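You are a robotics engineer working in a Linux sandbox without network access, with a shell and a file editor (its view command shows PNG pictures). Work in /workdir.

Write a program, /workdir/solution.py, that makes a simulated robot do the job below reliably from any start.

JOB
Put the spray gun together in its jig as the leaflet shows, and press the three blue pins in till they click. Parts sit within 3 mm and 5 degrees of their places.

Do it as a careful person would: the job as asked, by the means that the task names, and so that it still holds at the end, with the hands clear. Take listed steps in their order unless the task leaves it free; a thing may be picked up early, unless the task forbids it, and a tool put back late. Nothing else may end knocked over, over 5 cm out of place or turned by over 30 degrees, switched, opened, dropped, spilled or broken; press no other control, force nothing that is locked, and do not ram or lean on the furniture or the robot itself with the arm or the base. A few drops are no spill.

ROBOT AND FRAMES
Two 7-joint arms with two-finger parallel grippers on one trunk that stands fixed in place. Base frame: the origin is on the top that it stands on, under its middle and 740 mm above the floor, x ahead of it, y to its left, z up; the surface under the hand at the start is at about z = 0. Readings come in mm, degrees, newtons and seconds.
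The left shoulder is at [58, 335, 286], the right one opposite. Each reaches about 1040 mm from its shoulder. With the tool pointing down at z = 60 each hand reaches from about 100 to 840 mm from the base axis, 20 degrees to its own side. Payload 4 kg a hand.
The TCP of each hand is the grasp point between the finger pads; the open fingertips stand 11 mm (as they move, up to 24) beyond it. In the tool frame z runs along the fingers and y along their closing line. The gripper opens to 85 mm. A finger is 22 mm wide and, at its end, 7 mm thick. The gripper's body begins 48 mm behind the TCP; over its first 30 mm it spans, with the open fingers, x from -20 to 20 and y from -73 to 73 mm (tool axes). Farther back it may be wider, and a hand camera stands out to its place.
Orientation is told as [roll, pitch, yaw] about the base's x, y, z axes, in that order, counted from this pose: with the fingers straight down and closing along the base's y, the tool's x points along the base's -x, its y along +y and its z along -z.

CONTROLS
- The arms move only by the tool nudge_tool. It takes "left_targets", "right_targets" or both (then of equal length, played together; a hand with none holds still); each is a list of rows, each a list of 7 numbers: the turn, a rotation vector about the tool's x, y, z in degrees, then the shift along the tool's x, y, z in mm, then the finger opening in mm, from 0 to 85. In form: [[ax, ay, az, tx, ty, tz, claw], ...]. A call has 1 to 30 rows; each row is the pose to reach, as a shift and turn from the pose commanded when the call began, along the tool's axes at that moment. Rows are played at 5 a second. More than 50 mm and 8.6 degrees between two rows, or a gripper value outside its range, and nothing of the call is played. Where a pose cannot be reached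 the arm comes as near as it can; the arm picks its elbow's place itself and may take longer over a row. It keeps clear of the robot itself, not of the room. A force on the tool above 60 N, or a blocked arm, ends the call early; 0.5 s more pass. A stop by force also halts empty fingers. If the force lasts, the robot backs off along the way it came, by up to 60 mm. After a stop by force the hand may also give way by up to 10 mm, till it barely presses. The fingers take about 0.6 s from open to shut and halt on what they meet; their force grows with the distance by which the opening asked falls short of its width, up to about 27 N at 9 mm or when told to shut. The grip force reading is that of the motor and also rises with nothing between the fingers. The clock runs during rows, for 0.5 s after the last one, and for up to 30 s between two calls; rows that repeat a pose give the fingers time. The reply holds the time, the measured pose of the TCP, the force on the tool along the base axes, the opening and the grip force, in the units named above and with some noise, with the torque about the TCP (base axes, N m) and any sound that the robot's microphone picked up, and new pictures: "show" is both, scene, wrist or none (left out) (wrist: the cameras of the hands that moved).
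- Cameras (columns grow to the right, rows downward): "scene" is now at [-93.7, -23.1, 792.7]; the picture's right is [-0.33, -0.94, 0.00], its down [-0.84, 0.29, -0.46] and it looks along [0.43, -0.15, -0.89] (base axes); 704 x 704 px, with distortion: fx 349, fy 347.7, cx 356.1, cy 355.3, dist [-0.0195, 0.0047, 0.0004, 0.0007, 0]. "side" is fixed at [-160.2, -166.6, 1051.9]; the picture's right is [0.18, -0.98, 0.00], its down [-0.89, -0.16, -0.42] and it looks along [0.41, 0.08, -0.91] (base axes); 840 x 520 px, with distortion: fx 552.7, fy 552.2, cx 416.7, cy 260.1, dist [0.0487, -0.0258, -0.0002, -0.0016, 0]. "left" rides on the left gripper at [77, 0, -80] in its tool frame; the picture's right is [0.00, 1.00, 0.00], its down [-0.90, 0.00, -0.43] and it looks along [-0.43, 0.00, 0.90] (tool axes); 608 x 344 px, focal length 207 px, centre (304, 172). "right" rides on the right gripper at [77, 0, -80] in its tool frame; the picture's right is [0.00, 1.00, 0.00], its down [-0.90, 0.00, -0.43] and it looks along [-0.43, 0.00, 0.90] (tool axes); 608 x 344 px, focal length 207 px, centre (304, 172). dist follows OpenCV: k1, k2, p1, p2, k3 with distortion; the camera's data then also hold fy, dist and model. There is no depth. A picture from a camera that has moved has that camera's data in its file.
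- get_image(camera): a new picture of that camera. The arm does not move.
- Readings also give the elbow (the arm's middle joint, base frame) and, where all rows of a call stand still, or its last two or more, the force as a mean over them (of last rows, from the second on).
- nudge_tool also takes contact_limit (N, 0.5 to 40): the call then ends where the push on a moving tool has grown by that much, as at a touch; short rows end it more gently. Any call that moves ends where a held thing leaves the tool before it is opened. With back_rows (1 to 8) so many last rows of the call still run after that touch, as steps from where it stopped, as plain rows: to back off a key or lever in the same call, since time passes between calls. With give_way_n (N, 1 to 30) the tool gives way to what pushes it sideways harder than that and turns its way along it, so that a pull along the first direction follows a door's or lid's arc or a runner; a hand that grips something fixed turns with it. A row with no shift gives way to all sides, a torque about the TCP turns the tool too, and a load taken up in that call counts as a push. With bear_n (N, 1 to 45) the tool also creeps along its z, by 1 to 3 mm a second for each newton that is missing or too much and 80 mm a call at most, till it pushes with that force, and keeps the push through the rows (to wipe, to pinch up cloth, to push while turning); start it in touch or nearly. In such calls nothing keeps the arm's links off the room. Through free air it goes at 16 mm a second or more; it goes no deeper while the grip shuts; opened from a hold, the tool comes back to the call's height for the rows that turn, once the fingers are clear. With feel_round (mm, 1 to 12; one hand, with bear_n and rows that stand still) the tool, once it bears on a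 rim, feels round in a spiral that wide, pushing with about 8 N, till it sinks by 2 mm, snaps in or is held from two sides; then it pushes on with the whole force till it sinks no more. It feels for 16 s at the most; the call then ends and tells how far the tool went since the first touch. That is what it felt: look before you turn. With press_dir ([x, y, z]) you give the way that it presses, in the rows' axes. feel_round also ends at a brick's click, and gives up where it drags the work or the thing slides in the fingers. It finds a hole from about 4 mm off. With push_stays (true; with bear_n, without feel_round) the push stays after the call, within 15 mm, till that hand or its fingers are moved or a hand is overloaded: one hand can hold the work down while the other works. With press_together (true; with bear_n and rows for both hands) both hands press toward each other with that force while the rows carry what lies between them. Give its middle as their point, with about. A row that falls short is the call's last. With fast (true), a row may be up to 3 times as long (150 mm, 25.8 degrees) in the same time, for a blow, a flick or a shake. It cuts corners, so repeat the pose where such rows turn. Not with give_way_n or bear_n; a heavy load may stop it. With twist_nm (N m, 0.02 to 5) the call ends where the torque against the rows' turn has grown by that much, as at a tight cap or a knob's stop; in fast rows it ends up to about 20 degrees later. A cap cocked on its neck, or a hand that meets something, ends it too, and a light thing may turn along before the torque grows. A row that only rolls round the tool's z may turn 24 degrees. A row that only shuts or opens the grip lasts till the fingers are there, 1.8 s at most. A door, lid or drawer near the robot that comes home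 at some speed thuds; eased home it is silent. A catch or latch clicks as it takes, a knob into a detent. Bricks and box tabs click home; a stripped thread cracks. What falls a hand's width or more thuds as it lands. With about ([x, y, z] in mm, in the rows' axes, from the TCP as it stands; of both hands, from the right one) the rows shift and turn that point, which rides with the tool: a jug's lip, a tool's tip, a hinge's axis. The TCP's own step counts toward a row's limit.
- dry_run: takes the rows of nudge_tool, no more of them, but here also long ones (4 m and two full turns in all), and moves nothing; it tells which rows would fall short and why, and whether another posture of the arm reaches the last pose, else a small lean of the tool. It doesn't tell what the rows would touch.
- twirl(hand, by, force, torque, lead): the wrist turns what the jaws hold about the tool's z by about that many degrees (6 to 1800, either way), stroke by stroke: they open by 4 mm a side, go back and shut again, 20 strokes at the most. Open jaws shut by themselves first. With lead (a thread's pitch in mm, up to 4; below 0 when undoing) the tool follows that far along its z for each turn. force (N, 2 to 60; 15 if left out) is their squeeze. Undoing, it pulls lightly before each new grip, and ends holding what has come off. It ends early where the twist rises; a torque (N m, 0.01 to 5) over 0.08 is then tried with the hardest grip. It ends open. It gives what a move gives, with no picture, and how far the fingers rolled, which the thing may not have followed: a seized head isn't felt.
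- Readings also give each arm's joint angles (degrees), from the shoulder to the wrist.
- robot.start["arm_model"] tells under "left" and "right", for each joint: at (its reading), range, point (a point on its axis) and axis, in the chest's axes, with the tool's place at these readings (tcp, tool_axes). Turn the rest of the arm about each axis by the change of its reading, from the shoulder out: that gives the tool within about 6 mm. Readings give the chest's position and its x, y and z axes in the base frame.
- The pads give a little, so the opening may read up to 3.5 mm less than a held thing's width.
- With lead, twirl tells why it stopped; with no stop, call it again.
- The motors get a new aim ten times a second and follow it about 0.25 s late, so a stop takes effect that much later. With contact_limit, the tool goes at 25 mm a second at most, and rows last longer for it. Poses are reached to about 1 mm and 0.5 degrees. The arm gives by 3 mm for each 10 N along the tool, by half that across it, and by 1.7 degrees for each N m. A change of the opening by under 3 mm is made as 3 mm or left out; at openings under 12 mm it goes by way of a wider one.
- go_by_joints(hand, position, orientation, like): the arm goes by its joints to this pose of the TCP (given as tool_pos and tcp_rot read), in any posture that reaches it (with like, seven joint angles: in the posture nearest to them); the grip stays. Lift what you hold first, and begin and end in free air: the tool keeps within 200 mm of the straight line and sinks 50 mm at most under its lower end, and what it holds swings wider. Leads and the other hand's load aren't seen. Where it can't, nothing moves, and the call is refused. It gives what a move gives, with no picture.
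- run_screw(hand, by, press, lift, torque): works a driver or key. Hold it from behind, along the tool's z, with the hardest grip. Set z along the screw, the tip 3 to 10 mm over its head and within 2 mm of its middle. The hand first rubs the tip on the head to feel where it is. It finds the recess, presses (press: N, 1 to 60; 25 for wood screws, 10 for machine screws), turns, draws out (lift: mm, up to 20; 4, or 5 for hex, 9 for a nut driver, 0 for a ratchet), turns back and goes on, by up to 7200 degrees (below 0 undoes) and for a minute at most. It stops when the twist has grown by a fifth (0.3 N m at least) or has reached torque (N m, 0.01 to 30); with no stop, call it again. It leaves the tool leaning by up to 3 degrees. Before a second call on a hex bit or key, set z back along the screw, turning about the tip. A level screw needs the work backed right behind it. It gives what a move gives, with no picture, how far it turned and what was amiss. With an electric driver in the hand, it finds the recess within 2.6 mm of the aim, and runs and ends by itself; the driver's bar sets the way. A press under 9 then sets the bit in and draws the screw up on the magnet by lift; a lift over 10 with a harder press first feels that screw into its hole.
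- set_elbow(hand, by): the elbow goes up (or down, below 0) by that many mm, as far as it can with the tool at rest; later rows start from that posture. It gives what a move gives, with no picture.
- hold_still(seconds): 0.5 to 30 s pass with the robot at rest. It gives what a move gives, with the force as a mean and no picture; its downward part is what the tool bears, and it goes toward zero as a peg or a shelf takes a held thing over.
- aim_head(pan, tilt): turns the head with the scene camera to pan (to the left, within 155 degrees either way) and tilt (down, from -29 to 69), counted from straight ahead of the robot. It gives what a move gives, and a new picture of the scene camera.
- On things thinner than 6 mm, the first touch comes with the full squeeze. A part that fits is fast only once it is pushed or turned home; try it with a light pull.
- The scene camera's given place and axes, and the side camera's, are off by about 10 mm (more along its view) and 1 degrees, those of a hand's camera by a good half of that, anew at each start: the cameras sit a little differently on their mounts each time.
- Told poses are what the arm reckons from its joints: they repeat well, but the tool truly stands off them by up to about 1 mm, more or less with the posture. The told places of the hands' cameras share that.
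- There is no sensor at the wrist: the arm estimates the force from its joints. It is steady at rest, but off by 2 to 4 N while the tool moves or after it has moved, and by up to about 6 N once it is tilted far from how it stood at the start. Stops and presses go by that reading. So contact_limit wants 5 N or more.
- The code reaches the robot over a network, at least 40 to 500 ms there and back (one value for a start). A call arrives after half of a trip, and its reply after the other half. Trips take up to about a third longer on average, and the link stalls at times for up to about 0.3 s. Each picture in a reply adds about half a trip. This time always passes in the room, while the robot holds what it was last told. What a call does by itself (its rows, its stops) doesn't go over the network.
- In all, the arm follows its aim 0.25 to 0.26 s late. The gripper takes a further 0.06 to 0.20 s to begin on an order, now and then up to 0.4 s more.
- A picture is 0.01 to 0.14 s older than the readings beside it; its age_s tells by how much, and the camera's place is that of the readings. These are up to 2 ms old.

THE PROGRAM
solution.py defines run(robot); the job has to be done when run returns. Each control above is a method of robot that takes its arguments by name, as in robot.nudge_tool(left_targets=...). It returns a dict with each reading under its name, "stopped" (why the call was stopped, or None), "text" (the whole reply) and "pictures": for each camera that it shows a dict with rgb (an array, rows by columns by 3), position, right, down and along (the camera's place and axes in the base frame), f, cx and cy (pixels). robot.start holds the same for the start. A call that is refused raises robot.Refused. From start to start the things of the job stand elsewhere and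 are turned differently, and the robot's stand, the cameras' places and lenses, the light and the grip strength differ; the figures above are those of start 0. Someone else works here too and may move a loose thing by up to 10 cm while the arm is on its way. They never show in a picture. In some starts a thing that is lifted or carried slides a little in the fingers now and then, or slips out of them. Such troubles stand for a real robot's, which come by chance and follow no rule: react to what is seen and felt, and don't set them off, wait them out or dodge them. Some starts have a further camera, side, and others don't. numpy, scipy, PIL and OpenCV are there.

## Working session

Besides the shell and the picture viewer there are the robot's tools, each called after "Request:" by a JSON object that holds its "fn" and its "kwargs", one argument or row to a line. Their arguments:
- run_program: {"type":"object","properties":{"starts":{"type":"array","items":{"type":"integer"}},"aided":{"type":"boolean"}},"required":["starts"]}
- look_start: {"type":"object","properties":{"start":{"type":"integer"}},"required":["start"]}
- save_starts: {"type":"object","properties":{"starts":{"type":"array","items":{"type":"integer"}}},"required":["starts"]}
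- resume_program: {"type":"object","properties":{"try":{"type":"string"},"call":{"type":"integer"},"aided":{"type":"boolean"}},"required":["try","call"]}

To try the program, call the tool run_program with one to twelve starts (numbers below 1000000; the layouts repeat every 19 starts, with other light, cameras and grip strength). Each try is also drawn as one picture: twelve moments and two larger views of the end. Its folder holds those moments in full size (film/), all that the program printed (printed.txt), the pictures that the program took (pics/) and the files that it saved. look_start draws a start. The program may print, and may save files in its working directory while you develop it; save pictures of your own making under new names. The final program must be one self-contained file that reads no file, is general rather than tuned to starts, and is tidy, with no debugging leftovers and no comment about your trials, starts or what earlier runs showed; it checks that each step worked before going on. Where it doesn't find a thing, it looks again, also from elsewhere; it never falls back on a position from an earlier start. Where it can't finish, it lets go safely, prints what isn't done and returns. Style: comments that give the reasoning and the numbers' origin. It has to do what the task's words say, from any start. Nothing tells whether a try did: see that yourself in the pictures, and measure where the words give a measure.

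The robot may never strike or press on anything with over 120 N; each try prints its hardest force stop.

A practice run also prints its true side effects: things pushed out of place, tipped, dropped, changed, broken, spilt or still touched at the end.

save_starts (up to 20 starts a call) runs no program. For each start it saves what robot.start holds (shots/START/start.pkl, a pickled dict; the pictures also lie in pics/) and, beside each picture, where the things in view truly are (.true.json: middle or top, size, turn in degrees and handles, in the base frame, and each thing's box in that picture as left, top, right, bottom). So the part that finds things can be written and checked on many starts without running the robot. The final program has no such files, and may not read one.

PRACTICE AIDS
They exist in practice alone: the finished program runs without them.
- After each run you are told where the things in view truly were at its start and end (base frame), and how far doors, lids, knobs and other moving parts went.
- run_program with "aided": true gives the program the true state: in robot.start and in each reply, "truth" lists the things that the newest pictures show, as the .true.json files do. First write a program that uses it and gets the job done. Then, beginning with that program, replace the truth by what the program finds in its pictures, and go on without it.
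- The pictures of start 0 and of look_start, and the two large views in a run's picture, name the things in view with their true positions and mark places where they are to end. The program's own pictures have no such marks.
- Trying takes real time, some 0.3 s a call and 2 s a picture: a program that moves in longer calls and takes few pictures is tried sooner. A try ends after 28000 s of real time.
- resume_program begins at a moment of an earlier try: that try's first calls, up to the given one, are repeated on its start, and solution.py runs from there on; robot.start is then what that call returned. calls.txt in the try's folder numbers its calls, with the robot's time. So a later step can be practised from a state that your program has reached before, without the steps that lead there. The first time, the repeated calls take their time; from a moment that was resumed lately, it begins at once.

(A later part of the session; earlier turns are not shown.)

```bash
cd /workdir; cat src/j_job.py
```

```text
# ----------------------------------------------------------------------------
# The job.
# ----------------------------------------------------------------------------

TOUCH = 8  # N; the force reading itself strays by up to 4 N on the move
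CARRY = TOP + 14  # the height of a load's underside on its way
HOME = TOP + 4.4  # the top of a pin's head once it has clicked
TRIES = 10  # for each part
# Where a part that doesn't go down is tried next, in steps of twice its play: along the
# pads, where it can slide unseen, and across them.
PROBES = np.array([(0, 0), (1, 0), (-1, 0), (0, 1), (0, -1), (2, 0), (-2, 0)])

# A way to take a part that lies at pose; with no place, it only gets to a better spot.
Way = collections.namedtuple("Way", "cost arm grip place pose")


def hover(tool):
    """The pose from which the hand looks before it grips: 45 mm up, and back if it leans."""
    return shifted(tool, 27 * UP - 18 * tool[:3, 2])


class Job:
    def __init__(self, station):
        self.station, self.finder = station, Finder(station)
        self.arm = station.arms[0]
        self.grip = None  # the one in use
        self.last = {}  # part: where it was last known to be
        self.attempt = None  # the arm and the tool's pose that it is working toward
        self.setbacks = []  # the attempts that have failed
        self.misses = collections.Counter()  # part: how often it didn't go down

    # Choosing.

    def take_over(self, arm):
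        self.arm = arm
        self.station.use(arm)

    def rooms(self):
        return {arm: self.station.room(arm) for arm in self.station.arms}

    def over_jig(self, part, pose):
        return self.station.jig_distance(carry(pose, part.shape.middle)) < 0

    def distaste(self, arm, tool):
        """A cost for what is like a failed attempt: the same place for the fingers, or for the arm."""
        cost = 0
        for other, failed in self.setbacks:
            distance, angle = apart(tool, failed)
            cost += max(1 - distance / 40, 0) * (3 * (tool[:3, 1] @ failed[:3, 1]) ** 2
                                                 + 6 * (arm is other) * max(1 - angle / 45, 0))
        return cost

    def grip_cost(self, arm, pose, grip, room, above=0):
        """How bad it is to grip, or to let go of, a part at this pose."""
        if not grip.suits(pose):
            return np.inf
        tool = grip.tool(pose)
        cost = arm.cost(tool, room, hand_points(round(grip.opening)), above)
        if cost < np.inf:
            cost += 0.8 * arm.cost(hover(tool), room, SWEEP, above) + self.distaste(arm, tool)
        return cost

    def ways_in(self, part, rooms):
        """Each arm and grip with which the part can be put in, with the best place for it."""
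        ways = []
        for arm, grip in itertools.product(rooms, part.grips):
            costs = [self.grip_cost(arm, self.station.jig @ place, grip, rooms[arm], TOP + 9)
                     for place in part.places]
            if min(costs) < np.inf:
                ways.append(Way(min(costs) + grip.cost, arm, grip, part.places[np.argmin(costs)], None))
        if not ways:
            raise Mishap(f"no arm reaches the place of the {part.name}")
        return ways

    def options(self, part, pose, above=0):
        """The ways to pick the part up, the best first; what is below above isn't minded."""
        rooms = self.rooms()
        ways = self.ways_in(part, rooms)
        detour = 13 + min(way.cost for way in ways)
        if part is COVER_PART and self.over_jig(part, pose):
            ways = []  # it has to come off first, for a look at what it hides
        ways += [Way(detour + grip.cost, arm, grip, None, None)
                 for arm in rooms for grip in (*part.ferry, *part.passing)]
        # What stands on end can be taken from any side.
        poses = [pose @ frame(turn=(turn, 0, 0)) for turn in range(0, 360, 30 if part.stands(pose) else 360)]
        change = {arm: 3 * (arm is not self.arm) + 2 * (arm.mount is None) for arm in rooms}
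        return sorted((way._replace(pose=pose, cost=way.cost + change[way.arm] + self.grip_cost(
            way.arm, pose, way.grip, rooms[way.arm], above)) for way in ways for pose in poses),
            key=lambda way: way.cost)

    def stage(self, part):
        """A free spot on the bench where the load can be put for an easy pick."""
        station, rooms, carrier, grip = self.station, self.rooms(), self.arm, self.grip
        pose = carrier.pose @ carrier.load[1]
        ways = self.ways_in(part, rooms) if grip.rest == 0 else [
            Way(0, carrier, other, None, None) for other in (*part.ferry, *part.passing)
            if other.rest == 0 or other in part.passing]
        free = distance_to(~station.bench.bare | (rooms[carrier].close > 0))
        spots = GRID[::20, ::20][free[::20, ::20] > 25]
        spots = spots[spots[:, 0] > 110]  # beside the stand the arms are cramped
        goal = (carry(pose, part.shape.middle) + station.jig[:3, 3]) / 2
        appeal = np.minimum(free[cells(spots)], 90) / 8 - np.linalg.norm(spots - goal, axis=1) / 40
        best, count = (np.inf, None), 0
        for spot, yaw in itertools.product(spots[np.argsort(-appeal)], range(0, 360, 30)):
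            target = flat(*spot[:2], yaw) @ part.lying_at(0, grip.rest)
            if free[cells(carry(target, part.shape.corners))].min() < 20:
                continue
            count += 1
            if count > 500 or (count > 100 and best[0] < 6):
                break
            cost = self.grip_cost(carrier, target, grip, rooms[carrier]) + apart(pose, target)[1] / 200
            if cost < best[0]:
                cost += min(way.cost + 3 * (way.arm is not carrier)
                            + self.grip_cost(way.arm, target, way.grip, rooms[way.arm]) for way in ways)
                if cost < best[0]:
                    best = cost, target
        if best[1] is None:
            raise Mishap(f"there is no free spot for the {part.name}")
        return best[1]

    # Looking and taking.

    def look_at(self, shape, pose, first):
        """A picture from above that the shape fills well; by the arm first, if that can."""
        station, spot, distance = self.station, carry(pose, shape.middle), 150 + shape.size / 2
        for arm in sorted(station.arms, key=lambda arm: arm is not first):
            if station.lookout(arm, spot, distance, station.room(arm, passing=True))[1] is not None:
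                self.take_over(arm)
                return station.look(arm, spot, distance)
        raise Mishap("no hand can get to look there")

    def find(self, part):
        """The part's pose, from a close look."""
        station, tried = self.station, []
        for guess in self.finder.guesses(part, self.last.get(part)):
            spot = carry(guess, part.shape.middle)
            if any(np.linalg.norm((spot - other)[:2]) < 50 for other in tried):
                continue
            tried.append(spot)
            way = self.options(part, guess, 120)[0]
            try:
                view = self.look_at(part.shape, guess, way.arm if way.cost < np.inf else self.arm)
            except Mishap:
                continue
            pose = self.finder.spot(part, view, spot, 140)
            if pose is not None:
                self.last[part] = pose
                return pose
            station.take_in(view, radius=1.2 * view.eye[2])
        raise Mishap(f"the {part.name} isn't to be seen")

    def sight(self, part, pose):
        """The part's pose from just above it; a pin that is to go in is also seen from the side."""
        arm, station = self.arm, self.station
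        self.attempt = arm, self.grip.tool(pose)
        stops, views = [hover(self.attempt[1])], [self.finder.proof] * (part.shape is not PIN)
        if part.shape is PIN and self.grip in part.grips:
            room = station.room(arm, passing=True)
            sides = [stops[0] @ frame(way) for way in box((0,), (110, -110), (-20, -55))]
            costs = [arm.cost(side, room, hand_points(85)) for side in sides]
            if min(costs) < 10:
                stops.insert(0, sides[np.argmin(costs)])
        views += [station.view_from(arm, stop) for stop in stops]
        seen, share = self.finder.locate(part, views, pose)
        if share < SURE or np.linalg.norm(carry(seen - pose, part.shape.middle)) > 5:
            raise Mishap(f"the {part.name} isn't where it was")
        return seen

    def grasp(self, part, arm, grip, pose):
        """Shut the fingers on the part, which is at this pose."""
        arm.set_fingers(0)
        if not max(grip.width - 4, 2) < arm.gap < grip.width + 2:  # the pads give by up to 3.5 mm
            raise Mishap(f"the fingers didn't close on the {part.name}")
        # The closing fingers centre the part, and turn it till it lies along the pads.
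        tips = frame(tip_beyond(grip.width) * UP)
        miss = inverse(arm.pose @ tips) @ pose @ grip.pose @ tips
        miss = frame(miss[:3, 3] * [1, 0, 1], turn_of(miss) * [0, 1, 0])
        arm.load = part.shape, tips @ miss @ inverse(grip.pose @ tips)

    def pick(self, part, pose):
        """Look again from just above, grip the part and lift it."""
        arm, grip = self.arm, self.grip
        pose = self.last[part] = self.sight(part, pose)
        tool = grip.tool(pose)
        stopped = arm.nudge((hover(tool), 85, 10), (hover(tool), grip.opening, 1),
                            (shifted(tool, 22 * UP), grip.opening, 5), (tool, grip.opening, 3),
                            contact_limit=TOUCH)
        if stopped and 2 < apart(arm.pose, tool)[0] < 8:  # the hand backs off from a graze on the bench
            arm.nudge((shifted(tool, UP), grip.opening, 1.5), contact_limit=TOUCH)
        if apart(arm.pose, tool)[0] > 2.5:
            raise Mishap(f"the fingers don't get down to the {part.name}")
        self.grasp(part, arm, grip, pose)
        self.finder.forget(part, pose)
        self.lift(part)

    def lift(self, part):
        arm = self.arm
        rise = CARRY - carry(arm.pose, arm.skin())[:, 2].min()
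        arm.nudge((shifted(arm.aim, 6 * UP), 0, 3), (shifted(arm.aim, max(rise, 7) * UP), 0, 12))
        self.check_hold(part)

    def holds(self):
        return self.arm.load is not None and self.arm.gap > 2

    def check_hold(self, part):
        if not self.holds():
            raise Mishap(f"the {part.name} slipped out of the fingers")

    def see_load(self, part, view):
        """Measure how the part sits in the fingers.

        It can slide and turn only along the pads, and the valve can roll on its pipe.
        """
        arm = self.arm
        tool, held, pinch = arm.pose, arm.load[1], (tip_beyond(arm.gap) - 4) * UP
        sigma = (0.4, 0.1, 0.5, 2, 1.2, 0.3) if part is VALVE_PART else (1, 0.1, 0.7, 0.3, 3, 0.5)
        pose, share = fit_part(part, [view], lambda x: tool @ about(pinch, x[:3], x[3:]) @ held, sigma)
        if share > SURE:
            arm.load = part.shape, inverse(tool) @ pose

    def hand_over(self, part, taker):
        """Stand the toppled trigger up: it is rolled half way, and the other hand takes it on."""
        station, giver = self.station, self.arm
        rooms = {arm: station.room(arm, passing=True) for arm in station.arms}
        rooms[taker].balls = rooms[taker].balls[:len(KEEP_OFF)]  # the giver will be elsewhere
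        # The grips have to be 65 mm apart, with the cameras outward.
        ahead = (self.grip.pose[1, 3] < -60) * 2 - 1
        grips = [grip for grip in part.ferry if (grip.pose[1, 3] - self.grip.pose[1, 3]) * ahead > 65
                 and grip.pose[1, 0] * ahead > 0.9]

        def best_grip(pose, room):
            costs = [grip.cost + sum(taker.cost(pose @ grip.pose @ frame(-back * UP), room, hand_points(30))
                                     for back in (0, 60)) for grip in grips]
            return min(costs), grips[np.argmin(costs)]

        offers = []
        for spot, yaw, roll in itertools.product(box(range(250, 600, 100), (-120, 0, 120), (85, 130)),
                                                 range(0, 360, 45), (45, -45, 90, -90)):
            pose = frame(spot, yaw * UP) @ frame(turn=(0, roll, 0)) @ frame(-part.shape.middle)
            if max((pose @ inverse(giver.load[1]))[2, 2], -pose[2, 2]) < 0.1:  # no tool points up
                offers.append((giver.cost(pose @ inverse(giver.load[1]), rooms[giver], giver.skin())
                               + spot[2] / 25 + 5 * (station.jig_distance(spot) < 60), pose))
        offers = sorted(offers, key=lambda offer: offer[0])[:60]
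        _, pose = min(offers, key=lambda offer: offer[0] + best_grip(offer[1], rooms[taker])[0])
        giver.travel(pose @ inverse(giver.load[1]))
        self.see_load(part, station.view(giver))
        station.parked.discard(taker)
        pose = giver.pose @ giver.load[1]
        cost, grip = best_grip(pose, station.room(taker, passing=True))
        if cost == np.inf:
            raise Mishap(f"the other hand can't get at the {part.name}")
        tool, back = pose @ grip.pose, frame(-60 * UP)
        taker.set_fingers(30)
        taker.travel(tool @ back)
        try:
            if taker.nudge((tool, 30, 4), contact_limit=TOUCH):
                raise Mishap(f"the other hand met something on its way to the {part.name}")
            self.grasp(part, taker, grip, pose)
            self.arm, self.grip = taker, grip
        finally:
            # Whichever hand is left over lets go and backs away.
            idle = giver if self.arm is taker else taker
            idle.set_fingers(35)
            idle.load = None
            idle.glide(idle.aim @ back, stride=12)
        self.take_over(taker)

    # Putting.

    def bring(self, pose, rise):
        """Carry the load to at least rise mm over this pose."""
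        arm = self.arm
        tool = pose @ inverse(arm.load[1])
        self.attempt = arm, tool
        arm.travel(shifted(tool, max(CARRY - carry(tool, arm.skin())[:, 2].min(), rise) * UP))

    def lower(self, part, pose, engage, limit=TOUCH):
        """Lower the load to this pose, slowly where it engages; tells how far short it stopped."""
        arm = self.arm
        end = pose @ inverse(arm.load[1])
        arm.nudge(*[(shifted(end, rise * UP), 0, stride) for rise, stride in
                    ((engage + 3, 6), (max(engage - 6, 2), 1.5), (1.5, 3), (-0.3, 1))], contact_limit=limit)
        self.check_hold(part)
        return arm.pose[2, 3] - end[2, 3]

    def let_go(self):
        """Open the fingers a little, leave upward and open them fully."""
        arm = self.arm
        arm.set_fingers(arm.gap + 6)
        arm.load = None
        arm.nudge((shifted(arm.aim, 26 * UP), arm.opening, 8), (hover(arm.aim), arm.opening, 12),
                  (hover(arm.aim), 85, 1))

    def set_down(self, part):
        """Put the load on a good spot of the bench, and tell its pose there."""
        target = self.stage(part)
        self.bring(target, 11)
        self.check_hold(part)
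        self.lower(part, shifted(target, 0.5 * UP), 3)
        self.last[part] = target
        self.let_go()
        return target

    def insert(self, part, place):
        """Put the load into its place, aiming by a picture that shows both."""
        arm, station = self.arm, self.station
        limit = 2 * TOUCH if part.shape is PIN else TOUCH  # its point has to bend the arm into line
        self.bring(station.jig @ place, part.engage + 8)
        # A cover that misses may turn what is under it, so that is seen to before each try.
        for _ in range(1 if part is COVER_PART else len(PROBES)):
            self.check_hold(part)
            view = station.view(arm)
            if part is not SPRING_PART:  # that lies in the fingers' shadow
                self.see_load(part, view)
            if part is not COVER_PART:  # that hides the jig
                station.see_jig(view, view.mask(part.shape, arm.pose @ arm.load[1], 5))
            along, across = 2 * part.play * PROBES[self.misses[part] % len(PROBES)]
            closing = unit(arm.pose[:3, 1] * [1, 1, 0])
            aside = along * np.cross(closing, UP) + across * closing + part.drop * UP
            if self.lower(part, shifted(station.jig @ place, aside), part.engage, limit) < part.snag:
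                self.last[part], self.misses[part] = station.jig @ place, 0
                return self.let_go()
            self.misses[part] += 1
            self.lift(part)
        raise Mishap(f"the {part.name} doesn't go down to its place")

    def press(self, part):
        """Push a pin that stands in its hole home, with the shut fingertips."""
        station, options = self.station, []
        hole, tips = (station.jig @ part.places[0])[:2, 3], frame(-tip_beyond(0) * UP)
        for (arm, room), yaw, lean in itertools.product(self.rooms().items(), range(0, 360, 30), (0, 15, -15)):
            # Leaning tips rest on the rim of the head's top, 4.35 mm from its middle.
            home = tool_pose((*hole, HOME + 4.35 * abs(np.tan(np.radians(lean)))), yaw, lean) @ tips
            cost = sum(arm.cost(shifted(home, rise * UP), room, hand_points(0), TOP + 9) for rise in (-5, 40))
            options.append((cost + abs(lean) / 4 + 6 * (arm is not self.arm) + self.distaste(arm, home)
                            + apart(home, arm.pose)[1] / 100, arm, home))
        _, arm, home = min(options, key=lambda option: option[0])
        self.take_over(arm)
        self.attempt = arm, home
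        arm.travel(shifted(home, 40 * UP))
        arm.glide(shifted(home, 21 * UP), 0)
        for push in (22, 40):  # N; the arm gives by 0.3 mm for each
            arm.nudge((shifted(home, -(0.3 * push + 2) * UP), 0, 1.5), contact_limit=push)
            # A pin that hasn't clicked stands 7 mm higher; with none, the tips are on the cover.
            level = abs(arm.pose[2, 3] - home[2, 3]) < 2.2
            if level and station.reply["heard"]:
                break
        arm.nudge((shifted(home, 36 * UP), 0, 8), (shifted(home, 36 * UP), 85, 1))
        if not level:
            raise Mishap(f"{part.name} doesn't click in")

    # Checking.

    def sits(self, part, view):
        """Whether the picture shows the part well inside the 3 mm and 5 degrees allowed.

        For a pin it is enough that it stands in its hole.
        """
        station = self.station
        station.see_jig(view, view.mask(part.shape, station.jig @ part.places[0], 4))
        place = station.jig @ part.places[0]
        if part.shape is PIN:
            seen, share = fit_blob(view, STUB, place, margin=25)
            return share > 0.55 and apart(seen, place)[0] < 7
        if part is SPRING_PART:  # its glints stray by 3 mm, but its pocket holds it to half that
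            trigger = view.mask(TRIGGER, station.jig @ TRIGGER_PART.places[0], 1)
            seen, share = fit_blob(view, SPRING, place, trigger)
            return share > SURE and apart(seen, place)[0] < 4.5 and apart(seen, place)[1] < 10
        seen, share = fit_near(part, [view], place, ASKEW if part.shape.size > 150 else LEVEL)
        # A height shows less surely than a place, but what rides on a rib is 4.5 mm up.
        shift = carry(seen - place, [(0, 0, 0), part.shape.middle]) * [1, 1, 0.7]
        return share > SURE and np.linalg.norm(shift, axis=1).max() < 2.4 and apart(seen, place)[1] < 4

    def seems_in(self, part):
        """The same, from a picture taken for the purpose."""
        return self.sits(part, self.look_at(part.shape, self.station.jig @ part.places[0], self.arm))

    def review(self, tool):
        """See that the inner parts still sit right, and where the jig is, before the cover hides them.

        The hand looks from over its pose with the cover, where the arm has the same error.
        """
        station = self.station
        self.attempt = self.arm, tool
        view = station.view_from(self.arm, shifted(tool, 70 * UP))
        for part in list(station.fitted):
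            if not (self.sits(part, view) or self.seems_in(part)):
                del station.fitted[part]
                raise Mishap(f"the {part.name} has shifted")
        station.see_jig(view)

    # The steps.

    def fetch(self, part):
        """Take the part and put it in; it is first moved if it lies badly for that."""
        station, pose = self.station, self.find(part)
        for _ in range(4):
            cost, arm, self.grip, place, pose = self.options(part, pose)[0]
            if cost == np.inf:
                raise Mishap(f"no hand can take the {part.name} as it lies")
            other = next(other for other in station.arms if other is not arm)
            if self.grip in part.passing and other.mount is None:
                self.take_over(other)
            if part is COVER_PART and place is not None:
                self.take_over(arm)
                self.review(self.grip.tool(station.jig @ place))
            self.take_over(arm)
            self.pick(part, pose)
            if place is not None:
                return self.insert(part, place)
            if self.grip in part.passing:
                self.hand_over(part, other)
            target = self.set_down(part)
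            pose = self.finder.spot(part, station.view(self.arm), carry(target, part.shape.middle), 60)
            if pose is None:
                raise Mishap(f"the {part.name} isn't where it was put down")
            self.last[part] = pose
        raise Mishap(f"the {part.name} can't be brought into a good grip")

    def step(self, part):
        """One try at the leaflet's step for this part."""
        station, self.attempt = self.station, None
        if station.plate is None:
            station.survey()
            self.take_over(min(station.arms, key=lambda arm: np.linalg.norm(
                arm.chain.shoulder - station.jig[:3, 3])))
            next(self.finder.sightings(SPRING_PART, station.overviews), None)  # puts its block on the map
        # After a mishap over the jig, the part may be in its place all the same.
        if not (part in self.last and self.over_jig(part, self.last[part]) and self.seems_in(part)):
            self.fetch(part)
            self.grip = None
            if not self.sits(part, station.view(self.arm)):
                raise Mishap(f"the {part.name} doesn't seem to sit right")
        place = part.places[0]
        if part.shape is PIN:
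            self.press(part)
            place = shifted(place, (HOME - place[2, 3]) * UP)
        station.fitted[part] = place

    def recover(self, part):
        """Bring the hand into free air, empty, and note where the part may be."""
        arm = self.arm
        if self.attempt:
            self.setbacks.append(self.attempt)
        if self.holds():
            with contextlib.suppress(Mishap):
                self.set_down(part)
        self.grip = None
        if arm.load:  # a move ends where its load falls, so that lies about under the hand
            held = arm.pose @ arm.load[1]
            self.last[part] = part.lying_at(carry(held, part.shape.middle))
            if self.holds():  # with no better spot, it is lowered onto what is under it
                height = carry(held, part.shape.corners)[:, 2].min()
                arm.nudge((shifted(arm.aim, -height * UP), 0, max(2, height / 25)), contact_limit=TOUCH)
        if arm.load or arm.opening < 85:
            self.let_go()

    def assemble(self):
        """Take the steps in the leaflet's order, each till it works; gives the parts left over."""
        failures = collections.Counter()
        while True:
            left = [part for part in PARTS if part not in self.station.fitted]
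            if not left or failures[left[0]] == TRIES:
                return left
            try:
                self.step(left[0])
            except (Mishap, ArithmeticError, ValueError, cv2.error) as why:  # the others: a fit to nothing
                print(f"Setback: {why}.")
                failures[left[0]] += 1
                with contextlib.suppress(Mishap):
                    self.recover(left[0])


def run(robot):
    job = Job(Station(robot))
    left = job.assemble()
    if job.station.jig is not None:
        with contextlib.suppress(Mishap):
            job.station.park(job.arm)
    print("Not done: " + ", ".join(part.name for part in left) if left else "The spray gun is put together.")
```

```bash
cd /workdir; cat dev/env.py dev/hooks.py dev/drops.py dev/fresh.py dev/show.py dev/lg.py; ls runs | tail -20
```

```text
import sys,glob,json,time; sys.path.insert(0,'dev')
from vw import *
for _f in sorted(glob.glob('src/*.py')): exec(compile(open(_f).read(),_f,'exec'))
np.set_printoptions(suppress=True,linewidth=220,precision=2)
_b=load('tmp/bundle.pkl'); M0=frame(_b['mean'][:3],_b['mean'][3:])
D3='runs/003_start0/';D5='runs/005_start0/'
def draw(view,items,s=4,pad=12,g=.6,whole=False):
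    pts=[view.project(carry(p,outline(view,sh,p,1.5)[0])) for sh,p in items]; A=np.vstack(pts)
    if not len(A): return np.zeros((10,10,3),np.uint8)
    lo=np.maximum(A.min(0)-pad,0).astype(int); hi=np.minimum(A.max(0)+pad,view.size).astype(int)
    if whole: lo,hi=np.array([0,0]),view.size
    im=gam(cv2.resize(np.uint8(np.clip(view.rgb[lo[1]:hi[1],lo[0]:hi[0],::-1],0,255)),None,fx=s,fy=s,interpolation=cv2.INTER_CUBIC),g)
    for P,c in zip(pts,[(255,0,255),(0,255,255),(255,255,0),(0,255,0),(0,0,255)]*3):
        for u in (P-lo+.5)*s-.5: cv2.circle(im,(int(round(u[0])),int(round(u[1]))),1 if s>3.5 else 0,c,-1)
    return im
def true_pose(t):
    n=t['name']; c=t['centre']; P=flat(c[0],c[1],t['yaw'])
    off={'safety catch':(7.4,-12.7,0,0),'trigger':(1.2,52,0,0),'gun valve':(60.4,84.7,0,9.5),'push pin':(-13.4,0,0,6),'trigger spring':(0,0,0,25.5)}.get(n,(0,0,0,0))
    return P@flat(*off)
NAMES={'safety catch':CATCH,'trigger':TRIGGER,'gun valve':VALVE,'push pin':PIN,'gun cover':COVER,'gun shell':SHELL,'parts block':BLOCK}
def getview(run,n):
    d=load(f'{run}/v{n:03d}.pkl'); v=View(d['picture'],d['pose'],d['gains']); v.number=n; v.hidden=d['hidden']; v.d=d; return v
def rundir(k):
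    k=str(k).split('_'); return sorted(glob.glob(f'runs/{int(k[0]):03d}_start'+(k[1] if len(k)>1 else '*')))[0]
import gzip,pickle
def gett(run,n): return pickle.load(gzip.open(f'{run}/t{n:03d}.pkl.gz'))
def mapim(h,s=1):
    im=cv2.applyColorMap(np.uint8(np.clip(np.sqrt(np.float32(h)/300)*255,0,255)),cv2.COLORMAP_TURBO); im[h==0]=(40,40,40)
    im=np.ascontiguousarray(im[::-1,::-1])
    for x in range(0,1000,200):
        for y in range(-800,801,200):
            r,c=cells(np.array([x,y,0.])); cv2.drawMarker(im,(int(859-c),int(659-r)),(255,255,255),cv2.MARKER_CROSS,5 if x or y else 15)
    return im[100:620]


# ---- development hooks ----
import pickle, time as _time, gzip as _gz, os as _os, builtins as _bi, traceback as _tb
np.set_printoptions(suppress=True, linewidth=220, precision=2)
_N = [0]; _S = []; _TRUE = {}; _LOG = open('log.txt', 'w', buffering=1); _NOTES = []; _HELD = [None]
def log(*a): _bi.print(*a, file=_LOG)
def print(*a): log(*a); _NOTES.append(f"#{_N[0]} " + " ".join(map(str, a)).replace("Setback: ", "")[:70])
def P(pose): return f"({pose[0,3]:.1f},{pose[1,3]:.1f},{pose[2,3]:.1f}|{heading_and_lean(pose)[0]:.0f},{heading_and_lean(pose)[1][0]:.0f},{heading_and_lean(pose)[1][1]:.0f})"
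def PP(pose): return f"({pose[0,3]:.1f},{pose[1,3]:.1f},{pose[2,3]:.1f}|{turn_of(pose).round(1)})"
def _name(x): return next((k for k, v in globals().items() if v is x), '?')
_OURS = ('safety catch', 'trigger', 'trigger spring', 'gun valve', 'gun cover', 'gun shell', 'parts block')
def _truth(r):
    seen = {}
    for t in r.get('truth') or []:
        seen.setdefault(t['name'], []).append((*t['centre'], t['yaw'], t.get('tilt', 0)))
    for name, now in seen.items():
        old = _TRUE.setdefault(name, list(now))
        for t in now:
            if not any(np.abs(np.subtract(t, o)).max() < 1.5 for o in old):
                if name in _OURS or name == 'push pin' or any(np.abs(np.subtract(t, o))[:3].max() < 60 for o in old) and name == 'leaflet':
                    log('      TRUTH', name, [int(a) for a in t])
                if name in _OURS: old[:] = [t]
                else: old.append(t)
_call = Station.call
def _logged(self, control, **a):
    if not _S: _S.append(self); _truth(self.reply)
    try: r = _call(self, control, **a)
    except Mishap as e: log('   REFUSED', control, np.round(a.get('position', 0)), np.round(a.get('like', 0)), str(e)[:150]); raise
    _N[0] += 1
    side = a.get('hand') or next((k[:-8] for k in a if k.endswith('_targets')), None)
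    if side:
        arm = next(x for x in self.arms if x.side == side)
        extra = f" q{arm.joints.round().astype(int).tolist()}".replace(', ', ',') if 'like' in a else f" gap {arm.gap:.1f} F{arm.reading('force').round(0).astype(int).tolist()}"
        if 'like' in a and np.abs(arm.joints - a['like']).max() > 25: extra += f" UNLIKE{np.round(a['like']).astype(int).tolist()}".replace(', ', ',')
        stop = (r['stopped'] or ''); stop = 'TOUCH' if 'as much as was asked' in stop else stop[:90]
        if arm.load and r.get('truth'):
            mid = carry(arm.pose @ arm.load[1], arm.load[0].middle)
            t = min(r['truth'], key=lambda t: np.linalg.norm(t['centre'] - mid)); d = (t['centre'] - mid) @ arm.pose[:3, :3]
            if np.linalg.norm(d) < 30: extra += f" off{d.round(1)}"
        log(f"  #{_N[0]} {r['time_s']:.0f}s {side[0]} {control[:2]} {P(arm.pose)}{extra}", stop, r['heard'] or '')
    _truth(r)
    return r
Station.call = _logged
_view = Station.view
def _viewed(self, arm=None):
    v = _view(self, arm); v.number = _N[0]
    name = arm.side if arm else 'scene'
    pickle.dump(dict(picture=self.reply['pictures'][name], pose=v.pose, gains=self.gains[name], hidden=v.hidden, tool=arm.pose if arm else None, gap=arm.gap if arm else None, load=arm.load[1] if arm and arm.load else None, jig=self.jig, plate=self.plate, mount=arm.mount if arm else None, truth=self.reply.get('truth'), fitted=[PARTS.index(p) for p in self.fitted]), open(f'v{_N[0]:03d}.pkl', 'wb'))
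    return v
Station.view = _viewed
_fit = fit; _K = [0]; _F = []
def fit(targets, sigma, *a, **k):
    x, n, s = _fit(targets, sigma, *a, **k)
    names = [_name(t[1]) for t in targets]
    log(f"    fit v{getattr(targets[0][0], 'number', 0)}", '+'.join(names[:2]), x[:12].round(1), *[f'{b:.2f}/{a}' for a, b in zip(n, s)])
    _F.append([(getattr(t[0], 'number', 0), nm, t[2](x)) for t, nm in zip(targets, names)]); pickle.dump(_F, open('fits.pkl', 'wb'))
    return x, n, s
_options = Job.options
def _opts(self, part, pose, above=0):
    r = _options(self, part, pose, above)
    log('    options', PP(pose), above, *[f"{w.arm.side[0]}{'F' if w.place is None else 'D'}{[*part.grips, *part.ferry, *part.passing].index(w.grip)}:{w.cost:.1f}" for w in r[:4]])
    return r
Job.options = _opts
_blob = fit_blob
def fit_blob(view, shape, pose, *a, **k):
    p, s = _blob(view, shape, pose, *a, **k); log(f"    blob v{view.number}", PP(p), 'moved', (p - pose)[:2, 3].round(1), round(float(s), 2), f'coiled {coiled(view, p):.2f}' if shape is SPRING else '')
    _F.append([(view.number, _name(shape), p)]); pickle.dump(_F, open('fits.pkl', 'wb'))
    return p, s
_sits = Job.sits
def _sat(self, part, view):
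    r = _sits(self, part, view); log('    sits', part.name, r); return r
Job.sits = _sat
_travel = Arm.travel
def _trav(self, goal):
    st = self.station
    def dump(name): pickle.dump(d, _gz.open(name, 'wb', 1))
    d = dict(side=self.side, goal=goal, jig=st.jig, reply={k: v for k, v in st.reply.items() if k not in ('pictures', 'text', 'truth')}, heights=np.float16(st.room(self) and st.heights), load=self.load and self.load[1], shape=self.load and _name(self.load[0])); n = _N[0]
    try: _travel(self, goal)
    except Mishap as e: log('   TRAVEL FAILED', n, P(goal), e); dump(f'x{n:03d}.pkl.gz'); raise
    dump(f't{n:03d}.pkl.gz')
Arm.travel = _trav

class _Saver(pickle.Pickler):
    def persistent_id(self, x):
        if isinstance(x, Part): return ('part', PARTS.index(x))
        if isinstance(x, Grip): return next(('grip', i, [*p.grips, *p.ferry, *p.passing].index(x)) for i, p in enumerate(PARTS) if x in [*p.grips, *p.ferry, *p.passing])
        if isinstance(x, Shape) or (isinstance(x, type) and globals().get(x.__name__) is x):
            if _name(x) != '?': return ('name', _name(x))
        if _S and x is _S[0].robot: return ('robot', 0)
class _Loader(pickle.Unpickler):
    def persistent_load(self, k): return PARTS[k[1]] if k[0] == 'part' else [*PARTS[k[1]].grips, *PARTS[k[1]].ferry, *PARTS[k[1]].passing][k[2]] if k[0] == 'grip' else globals()[k[1]] if k[0] == 'name' else self.robot
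def checkpoint(job, part):
    for v in job.station.overviews: v.__dict__.pop('colours', None)
    if _S:
        with _gz.open(f'ck{_N[0]}.pkl.gz', 'wb', 1) as f: _Saver(f).dump((job, _N[0]))
    log(f'===== {part.name} at call {_N[0]}')
def restore(robot, path):
    L = _Loader(_gz.open(path)); L.robot = robot; job, _N[0] = L.load(); _S.append(job.station)
    return job
_step = Job.step
def _stepped(self, part):
    checkpoint(self, part)
    try: return _step(self, part)
    except Mishap: raise
    except Exception: log(_tb.format_exc()); raise
Job.step = _stepped
_run = run
def run(robot):
    try: _run(robot)
    finally:
        _bi.print(' | '.join(_NOTES)[-1200:], f"[{_S[0].reply['time_s']:.0f}s]")
_lower = Job.lower
def _lowered(self, part, *a, **k):
    r = _lower(self, part, *a, **k); log(f'    lower {part.name} short {r:.1f}'); return r
Job.lower = _lowered

# ---- stress test: every part is dropped once on its way ----
_bring = Job.bring; _DROPPED = set(); _RNG = []
def _brought(self, pose, rise):
    arm, st = self.arm, self.station
    part = next(p for p in PARTS if p not in st.fitted)
    if part in _DROPPED: return _bring(self, pose, rise)
    if not _RNG: _RNG.append(np.random.default_rng(int(abs(st.jig[0, 3] * 1000 + arm.pose[1, 3] * 77777))))
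    rng = _RNG[0]; _DROPPED.add(part)
    tool = pose @ inverse(arm.load[1]); goal = shifted(tool, max(CARRY - carry(tool, arm.skin())[:, 2].min(), rise) * UP)
    room = st.room(arm, passing=True)
    poses, postures, rubs = arm.route(goal, room)
    k = int(rng.integers(1, len(poses)))
    if k > 1: arm.follow(room, poses[:k], postures[:k], rubs[:k])
    tilt = {CATCH_PART: 22, TRIGGER_PART: 22, SPRING_PART: 15}.get(part, 3)
    end = shifted(poses[k], (8 if tilt > 5 else 0) * UP) @ frame(turn=(rng.uniform(-tilt, tilt), rng.uniform(-8, 8) * (tilt > 5), 0))
    step = inverse(arm.aim) @ end; mid = arm.aim @ frame(0.6 * step[:3, 3], 0.6 * turn_of(step))
    arm.nudge((mid, 0, 25), (end, arm.gap + 14, 25)); arm.glide(shifted(poses[k], 8 * UP), 0); arm.set_fingers(0)
    raise Mishap(f'DROP {part.name[:4]}')
Job.bring = _brought

# ---- start a fresh job in the middle of an earlier try ----
import json as _json
_CFG = _json.load(open('/workdir/tmp/fresh.json'))
class _Robot:
    def __init__(self, robot):
        self._r = robot; start = dict(pickle.load(open(f"/workdir/shots/{_CFG['start']}/start.pkl", 'rb')))
        pics = start['pictures']
        start.update(robot.start); start.update(robot.hold_still(seconds=0.5)); start['pictures'] = pics
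        self.start = start
    def __getattr__(self, k): return getattr(self._r, k)
def run(robot):
    job = Job(Station(_Robot(robot)))
    for p in PARTS[:_CFG['done']]: job.station.fitted[p] = p.places[0]
    for k, spot in _CFG.get('last', {}).items(): job.last[PARTS[int(k)]] = PARTS[int(k)].lying_at(np.array([*spot, 0.]))
    for p in PARTS[_CFG['upto']:]: job.station.fitted.pop(p, None)
    del PARTS[_CFG['upto']:]
    try: print('left', [p.name for p in job.assemble()])
    finally: _bi.print(' | '.join(_NOTES)[-900:], f"[{_S[0].reply['time_s']:.0f}s]")
# show.py RUN  vN[:scale] ... : pictures with the last fit of each shape drawn in; "c" suffix crops
exec(open('dev/env.py').read())
run=rundir(sys.argv[1]); fits=load(run+"/fits.pkl"); ims=[]
for a in sys.argv[2:]:
    c=a.endswith('c'); a=a.rstrip('c'); n,s=(a.split(':')+['1.5'])[:2]; n=int(n); v=getview(run,n); items={}
    for F in fits:
        for k,name,pose in F:
            if k==n and name in globals() and not(c and name in('SHELL','PLATE','GUN')): items[name]=(globals()[name],pose)
    if items: im=draw(v,list(items.values()),float(s),pad=25,whole=not c)
    else: im=gam(cv2.resize(np.uint8(np.clip(v.rgb[...,::-1],0,255)),None,fx=float(s),fy=float(s),interpolation=cv2.INTER_CUBIC),.6)
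    if not c:
        cs,_=cv2.findContours(cv2.resize(v.hidden,im.shape[1::-1],interpolation=cv2.INTER_NEAREST),cv2.RETR_LIST,cv2.CHAIN_APPROX_SIMPLE); cv2.drawContours(im,cs,-1,(0,140,255),1)
    if v.d['tool'] is not None: im=np.ascontiguousarray(im[::-1,::-1])
    cv2.putText(im,str(n),(4,16),0,.6,(0,0,255),2); ims.append(im)
mont(ims,max(1,min(len(ims),1900//max(i.shape[1] for i in ims))),'tmp/a.png')
# lg.py RUN from to [min share]: compact log between two call numbers
import sys,re,glob
k=sys.argv[1].split('_'); run=sorted(glob.glob(f'/workdir/runs/{int(k[0]):03d}_start'+(k[1] if len(k)>1 else '*')))[0]
a,b=int(sys.argv[2]),int(sys.argv[3]); least=float(sys.argv[4]) if len(sys.argv)>4 else 0.42; n=0
for l in open(run+'/log.txt'):
    m=re.match(r'\s+#(\d+) ',l)
    if m: n=int(m[1])
    m=re.match(r'\s+(fit|blob) v(\d+)',l)
    if m: n=int(m[2])
    if a<=n<=b:
        if l.startswith('    fit') and ('PLATE' in l or float(l.split()[-1].split('/')[0])<least): continue
        print(re.sub(r'\s+',' ',l.strip()).replace('-0,','0,').replace('-0)','0)')[:140])
013_start13
013_start14
013_start15
013_start16
013_start17
013_start18
014_start13
015_start0
015_start13
015_start16
015_start17
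015_start18
015_start3
016_start16
017_start16
018_start13
019_start1
019_start2
019_start4
019_start5
```

```bash
cd /workdir; python3 dev/show.py 19_5 197:1.5 201:1.5 204:1.5; python3 dev/lg.py 19_5 185 206 0.1
```

```text
#185 578s r go (366.2,29.1,74.8|190,0,0) q[31,42,-29,98,27,46,-63]
fit v186 BRASS [ 0. 0. 0.2 0. -0. -0. ] 0.86/120
fit v186 BRASS [-0. -0.1 0.2 0.4 0. -0.1] 0.86/118
#187 584s r nu (365.5,29.4,30.3|190,0,0) gap 19.6 F[-1, 0, 3]
#188 585s r nu (365.6,29.3,30.6|190,0,0) gap 11.5 F[-1, 0, 3]
#189 587s r nu (366.0,29.4,78.8|190,0,0) gap 11.5 F[-1, 1, -2] off[-0.1 -0.3 -0.5]
TRUTH gun valve [327, 95, 58, -90, 0]
#190 589s r go (355.1,-59.5,79.1|190,0,0) q[30,33,-17,112,16,37,-48] off[-0.2 -0.3 -0.3]
TRUTH gun valve [316, 6, 58, -90, 0]
#191 591s r nu (349.1,-103.7,78.3|190,2,0) gap 25.9 F[-2, 3, 2]
TRUTH gun valve [309, -25, 12, -92, 12]
#192 592s r nu (349.8,-103.7,86.7|190,0,0) gap 0.0 F[-2, 2, 3]
#193 593s r nu (349.6,-103.6,86.5|190,0,0) gap 0.0 F[-2, 2, 3]
Setback: DROP valv.
#194 595s r nu (349.6,-103.6,86.5|190,0,0) gap 5.9 F[-2, 2, 2]
#195 598s r nu (349.0,-103.6,131.8|190,0,0) gap 85.0 F[-2, 0, 2]
===== valve at call 195
options (371.4,45.2,9.5|[0. 0. 0.]) 120 rD0:1.0 lD0:4.6 rF1:14.0 rF6:14.0
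#196 604s r go (277.0,-38.3,155.8|180,0,25) q[52,19,-27,127,52,44,-118]
fit v197 BRASS [-2.6 -2.6 -0. -0. 0. -1.5] 0.12/74
fit v197 BRASS [-2. -2.3 -0.5 -1.2 0.6 -1.9] 0.12/75
fit v197 BRASS [-1.3 -1.4 -0. -0. 0. -0.9] 0.16/74
fit v197 BRASS [-1.5 -1.1 -0.6 -0.5 0.7 -1.5] 0.16/73
fit v197 BRASS [-2.5 -0.3 5.4 4.9 -8. 3. ] 0.12/83
fit v197 BRASS [-1.3 -0.2 4.8 4. -6.6 1.8] 0.12/84
fit v197 BRASS [ 1.1 -0.1 3.1 1.7 -3.5 2.1] 0.14/87
options (398.9,343.0,9.5|[ -0. -0. -90.]) 120 lD0:5.7 lF1:18.2 lF6:18.2 rF2:18.7
#198 616s r go (202.5,-468.5,287.7|194,0,7) q[-130,45,-132,123,31,84,3]
#199 620s r go (173.2,-640.1,340.1|200,0,0) q[-135,27,-95,96,27,87,58]
#200 624s l go (332.6,432.0,155.7|60,0,25) q[-68,37,-52,109,13,66,130]
fit v201 BRASS [ 8.3 -5.5 0. -0. -0. -3.6] 0.16/75
fit v201 BRASS [ 3.8 -2.1 4.9 -3.2 -2.9 -2.4] 0.18/78
fit v201 BRASS [ 8.1 -4.9 0. 0. -0. -3.6] 0.16/74
fit v201 BRASS [ 4.2 -1.5 4.6 -2.9 -2.9 -2.4] 0.18/79
fit v201 BRASS [ 9.2 -3.4 0. -0. -0. -3.1] 0.16/76
fit v201 BRASS [ 4.8 -1.2 4.1 -2.3 -3.6 -2.4] 0.18/79
#202 629s l go (172.6,640.0,340.8|70,0,0) q[-135,28,-96,96,28,88,146]
options (376.1,-64.9,9.5|[0. 0. 0.]) 120 lD0:2.0 rD0:3.8 lF6:14.5 lF1:14.5
```

View /workdir/tmp/a.png

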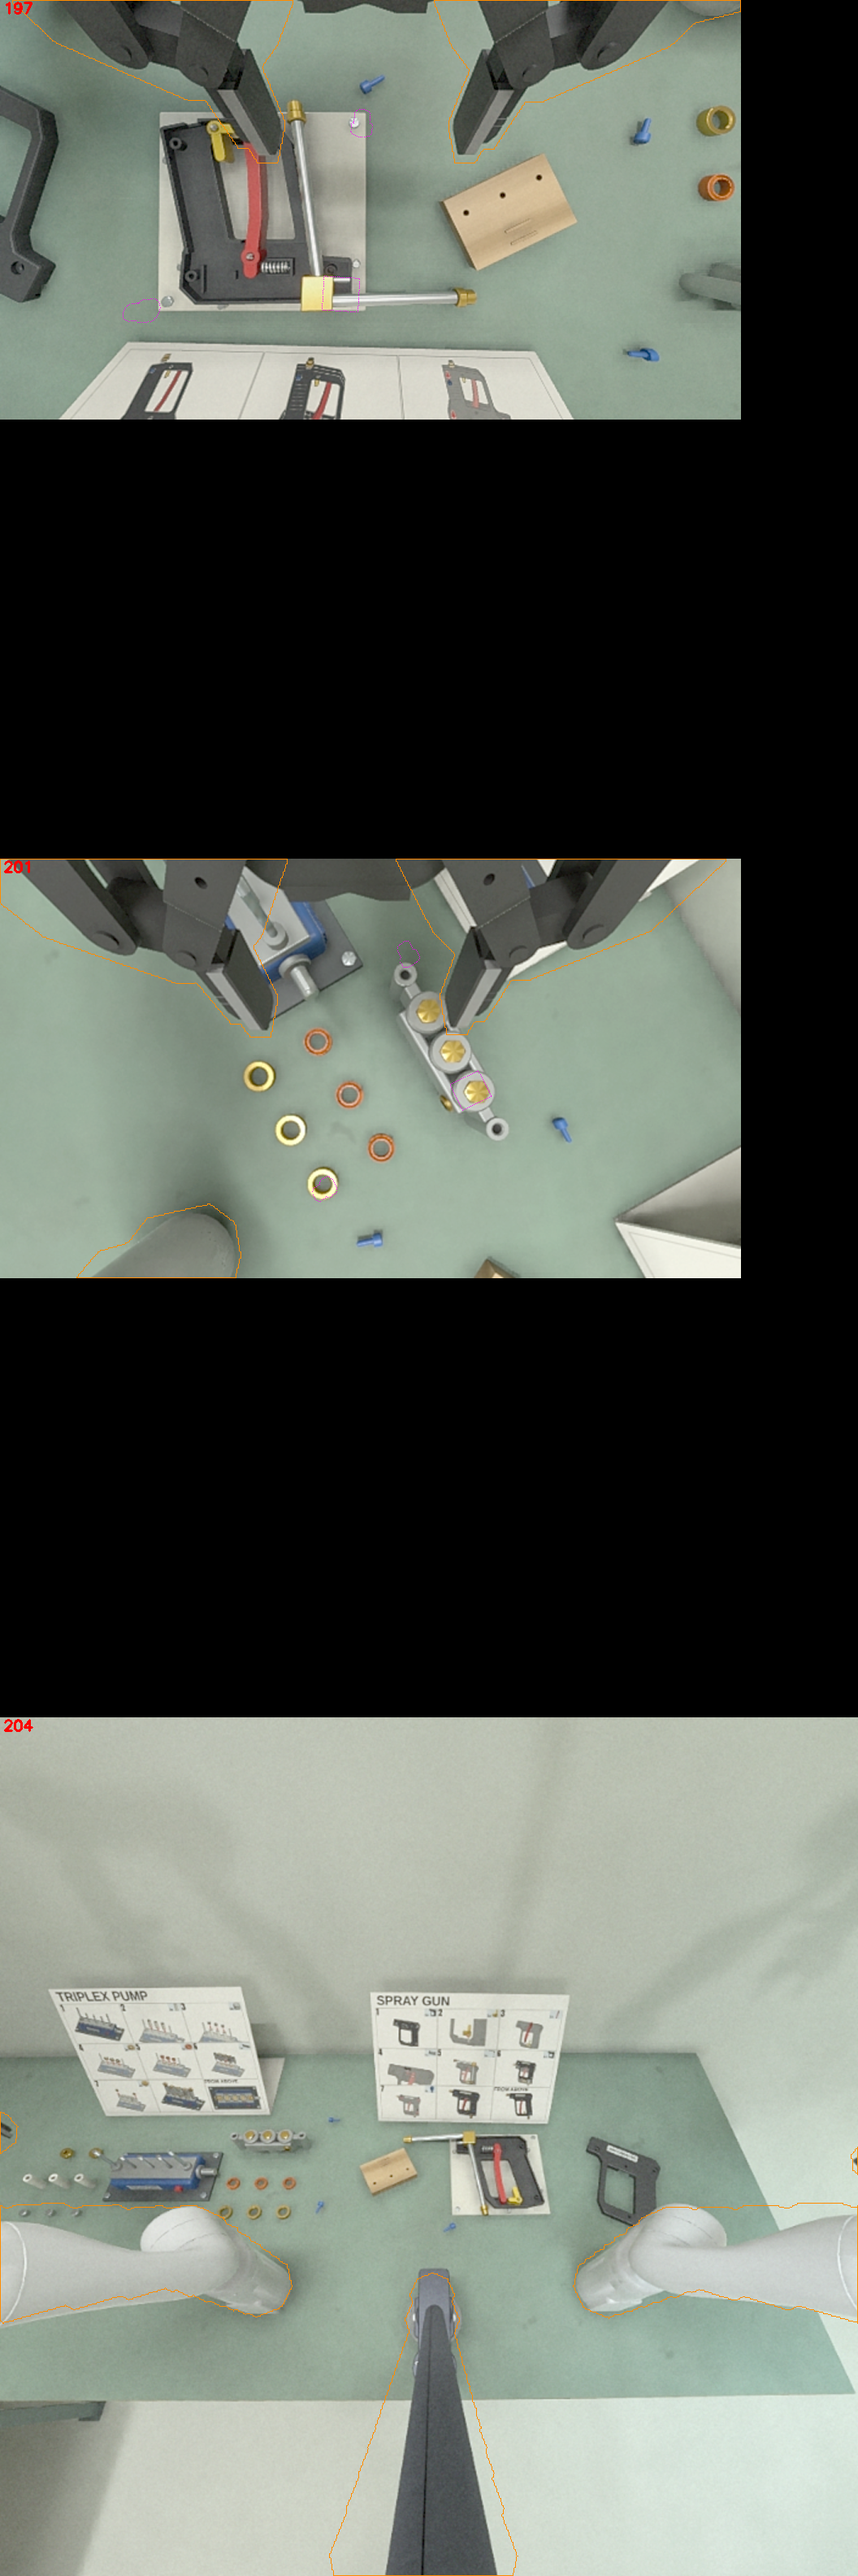

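```bash
cd /workdir; python3 dev/show.py 19_1 217:4c 219:4c 224:4c 229:4c; python3 dev/lg.py 19_1 210 240 0.1
```

```text
#210 628s l go (355.5,-136.4,74.6|90,0,0) q[43,50,-26,81,24,55,15] off[-0.7 0.5 0.8]
TRUTH trigger spring [355, -136, 52, -91, 0]
#211 629s l nu (421.0,-179.1,81.8|90,-6,-5) gap 24.6 F[0, 1, 0]
TRUTH trigger spring [405, -175, 16, 89, 176]
#212 631s l nu (421.3,-179.1,82.8|90,0,0) gap 0.0 F[-1, 0, -1]
#213 632s l nu (421.1,-179.1,82.8|90,0,0) gap 0.0 F[-1, 0, -1]
Setback: DROP spri.
#214 633s l nu (421.1,-179.1,82.8|90,0,0) gap 5.9 F[0, 0, -1]
#215 636s l nu (421.0,-179.5,127.1|90,0,0) gap 85.0 F[0, 0, 1]
===== spring at call 215
#216 640s l go (421.2,-144.9,76.4|90,0,25) q[35,45,-14,94,-19,26,62]
blob v217 (408.9,-175.9,19.7|[ 0. 0. -89.2]) moved [-12.4 3.1] 0.7 coiled 0.63
sits spring False
options (421.2,-179.3,5.5|[0. 0. 0.]) 120 lD0:3.2 lD1:3.2 rD0:3.5 rD1:3.5
#218 641s l go (421.0,-144.3,61.4|90,0,25) q[34,46,-15,94,-18,24,63]
blob v219 (408.6,-175.9,15.5|[ 0. 0. -85.5]) moved [ 0.8 -1.6] 0.68 coiled 0.70
options (408.6,-175.9,15.5|[ 0. 0. -85.5]) 0 rF7:33.9 rF10:33.9 lD0:38.3 lD1:38.3
#220 650s l go (238.8,433.3,266.7|75,0,7) q[-120,30,-114,120,22,76,101]
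#221 653s l go (172.8,640.6,339.8|70,0,0) q[-134,29,-96,96,28,88,146]
#222 661s r go (409.3,-188.9,81.7|94,0,-30) q[22,37,34,123,-64,57,-26]
#223 663s r nu (409.5,-188.9,81.8|94,0,-30) gap 85.0 F[-1, -1, -2]
blob v224 (404.6,-168.4,15.5|[ 0. 0. -82.3]) moved [-4. 7.5] 0.57 coiled 0.45
Setback: the spring isn't where it was.
===== spring at call 224
#225 667s r go (405.4,-158.8,77.5|113,0,11) q[60,35,35,116,-14,36,-85]
#226 669s r go (404.2,-149.1,76.0|120,0,25) q[69,39,33,115,8,37,-108]
blob v227 (407.1,-175.2,19.6|[ 0. 0. -83.9]) moved [-13. 3.3] 0.76 coiled 0.61
sits spring False
options (408.6,-175.9,15.5|[ 0. 0. -85.5]) 120 rD1:5.2 rD0:7.0 lD0:10.8 lD1:10.8
#228 671s r go (391.4,-146.6,71.6|120,0,25) q[71,39,33,116,7,36,-109]
blob v229 (536.2,-256.5,5.5|[ -0. -0. -95.8]) moved [-1.4 -7.8] 0.52 coiled 0.14
blob v229 (406.2,-175.4,15.5|[ 0. 0. -83.1]) moved [ 0.1 -0.9] 0.82 coiled 0.60
options (406.2,-175.4,15.5|[ 0. 0. -83.1]) 0 rD1:30.4 rD0:32.1 rF10:32.1 lD1:36.0
#230 675s r go (396.2,-156.1,75.8|172,0,17) q[39,27,2,130,44,15,-86]
#231 678s r go (399.8,-162.4,77.3|207,0,11) q[-1,31,-36,128,53,24,-50]
#232 683s r go (406.4,-174.9,81.9|-83,0,0) q[-10,40,-49,116,43,45,31]
blob v233 (405.4,-175.2,15.5|[ -0. -0. -90.3]) moved [-0.9 0.2] 0.8 coiled 0.80
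#234 688s r nu (405.6,-175.5,44.2|270,0,0) gap 18.3 F[0, 1, 0] TOUCH
#235 690s r nu (405.8,-175.5,44.2|270,0,0) gap 18.3 F[0, 0, 0] TOUCH
Setback: the fingers don't get down to the spring.
#236 691s r nu (405.8,-175.5,44.1|270,0,0) gap 24.6 F[0, 1, -1]
#237 694s r nu (405.0,-174.7,88.6|270,0,0) gap 84.6 F[-2, -1, -2]
===== spring at call 237
#238 698s r go (420.4,-213.4,76.3|270,0,25) q[-35,43,-47,121,12,26,76]
blob v239 (406.6,-176.0,19.9|[ 0. 0. -78.1]) moved [-13.7 2.9] 0.67 coiled 0.48
sits spring False
options (405.4,-175.2,15.5|[ -0. -0. -90.3]) 120 rD0:12.8 lD1:15.3 lD0:15.3 rD1:16.1
#240 700s r go (405.3,-210.0,72.2|270,0,25) q[-34,42,-47,124,12,23,76]
```

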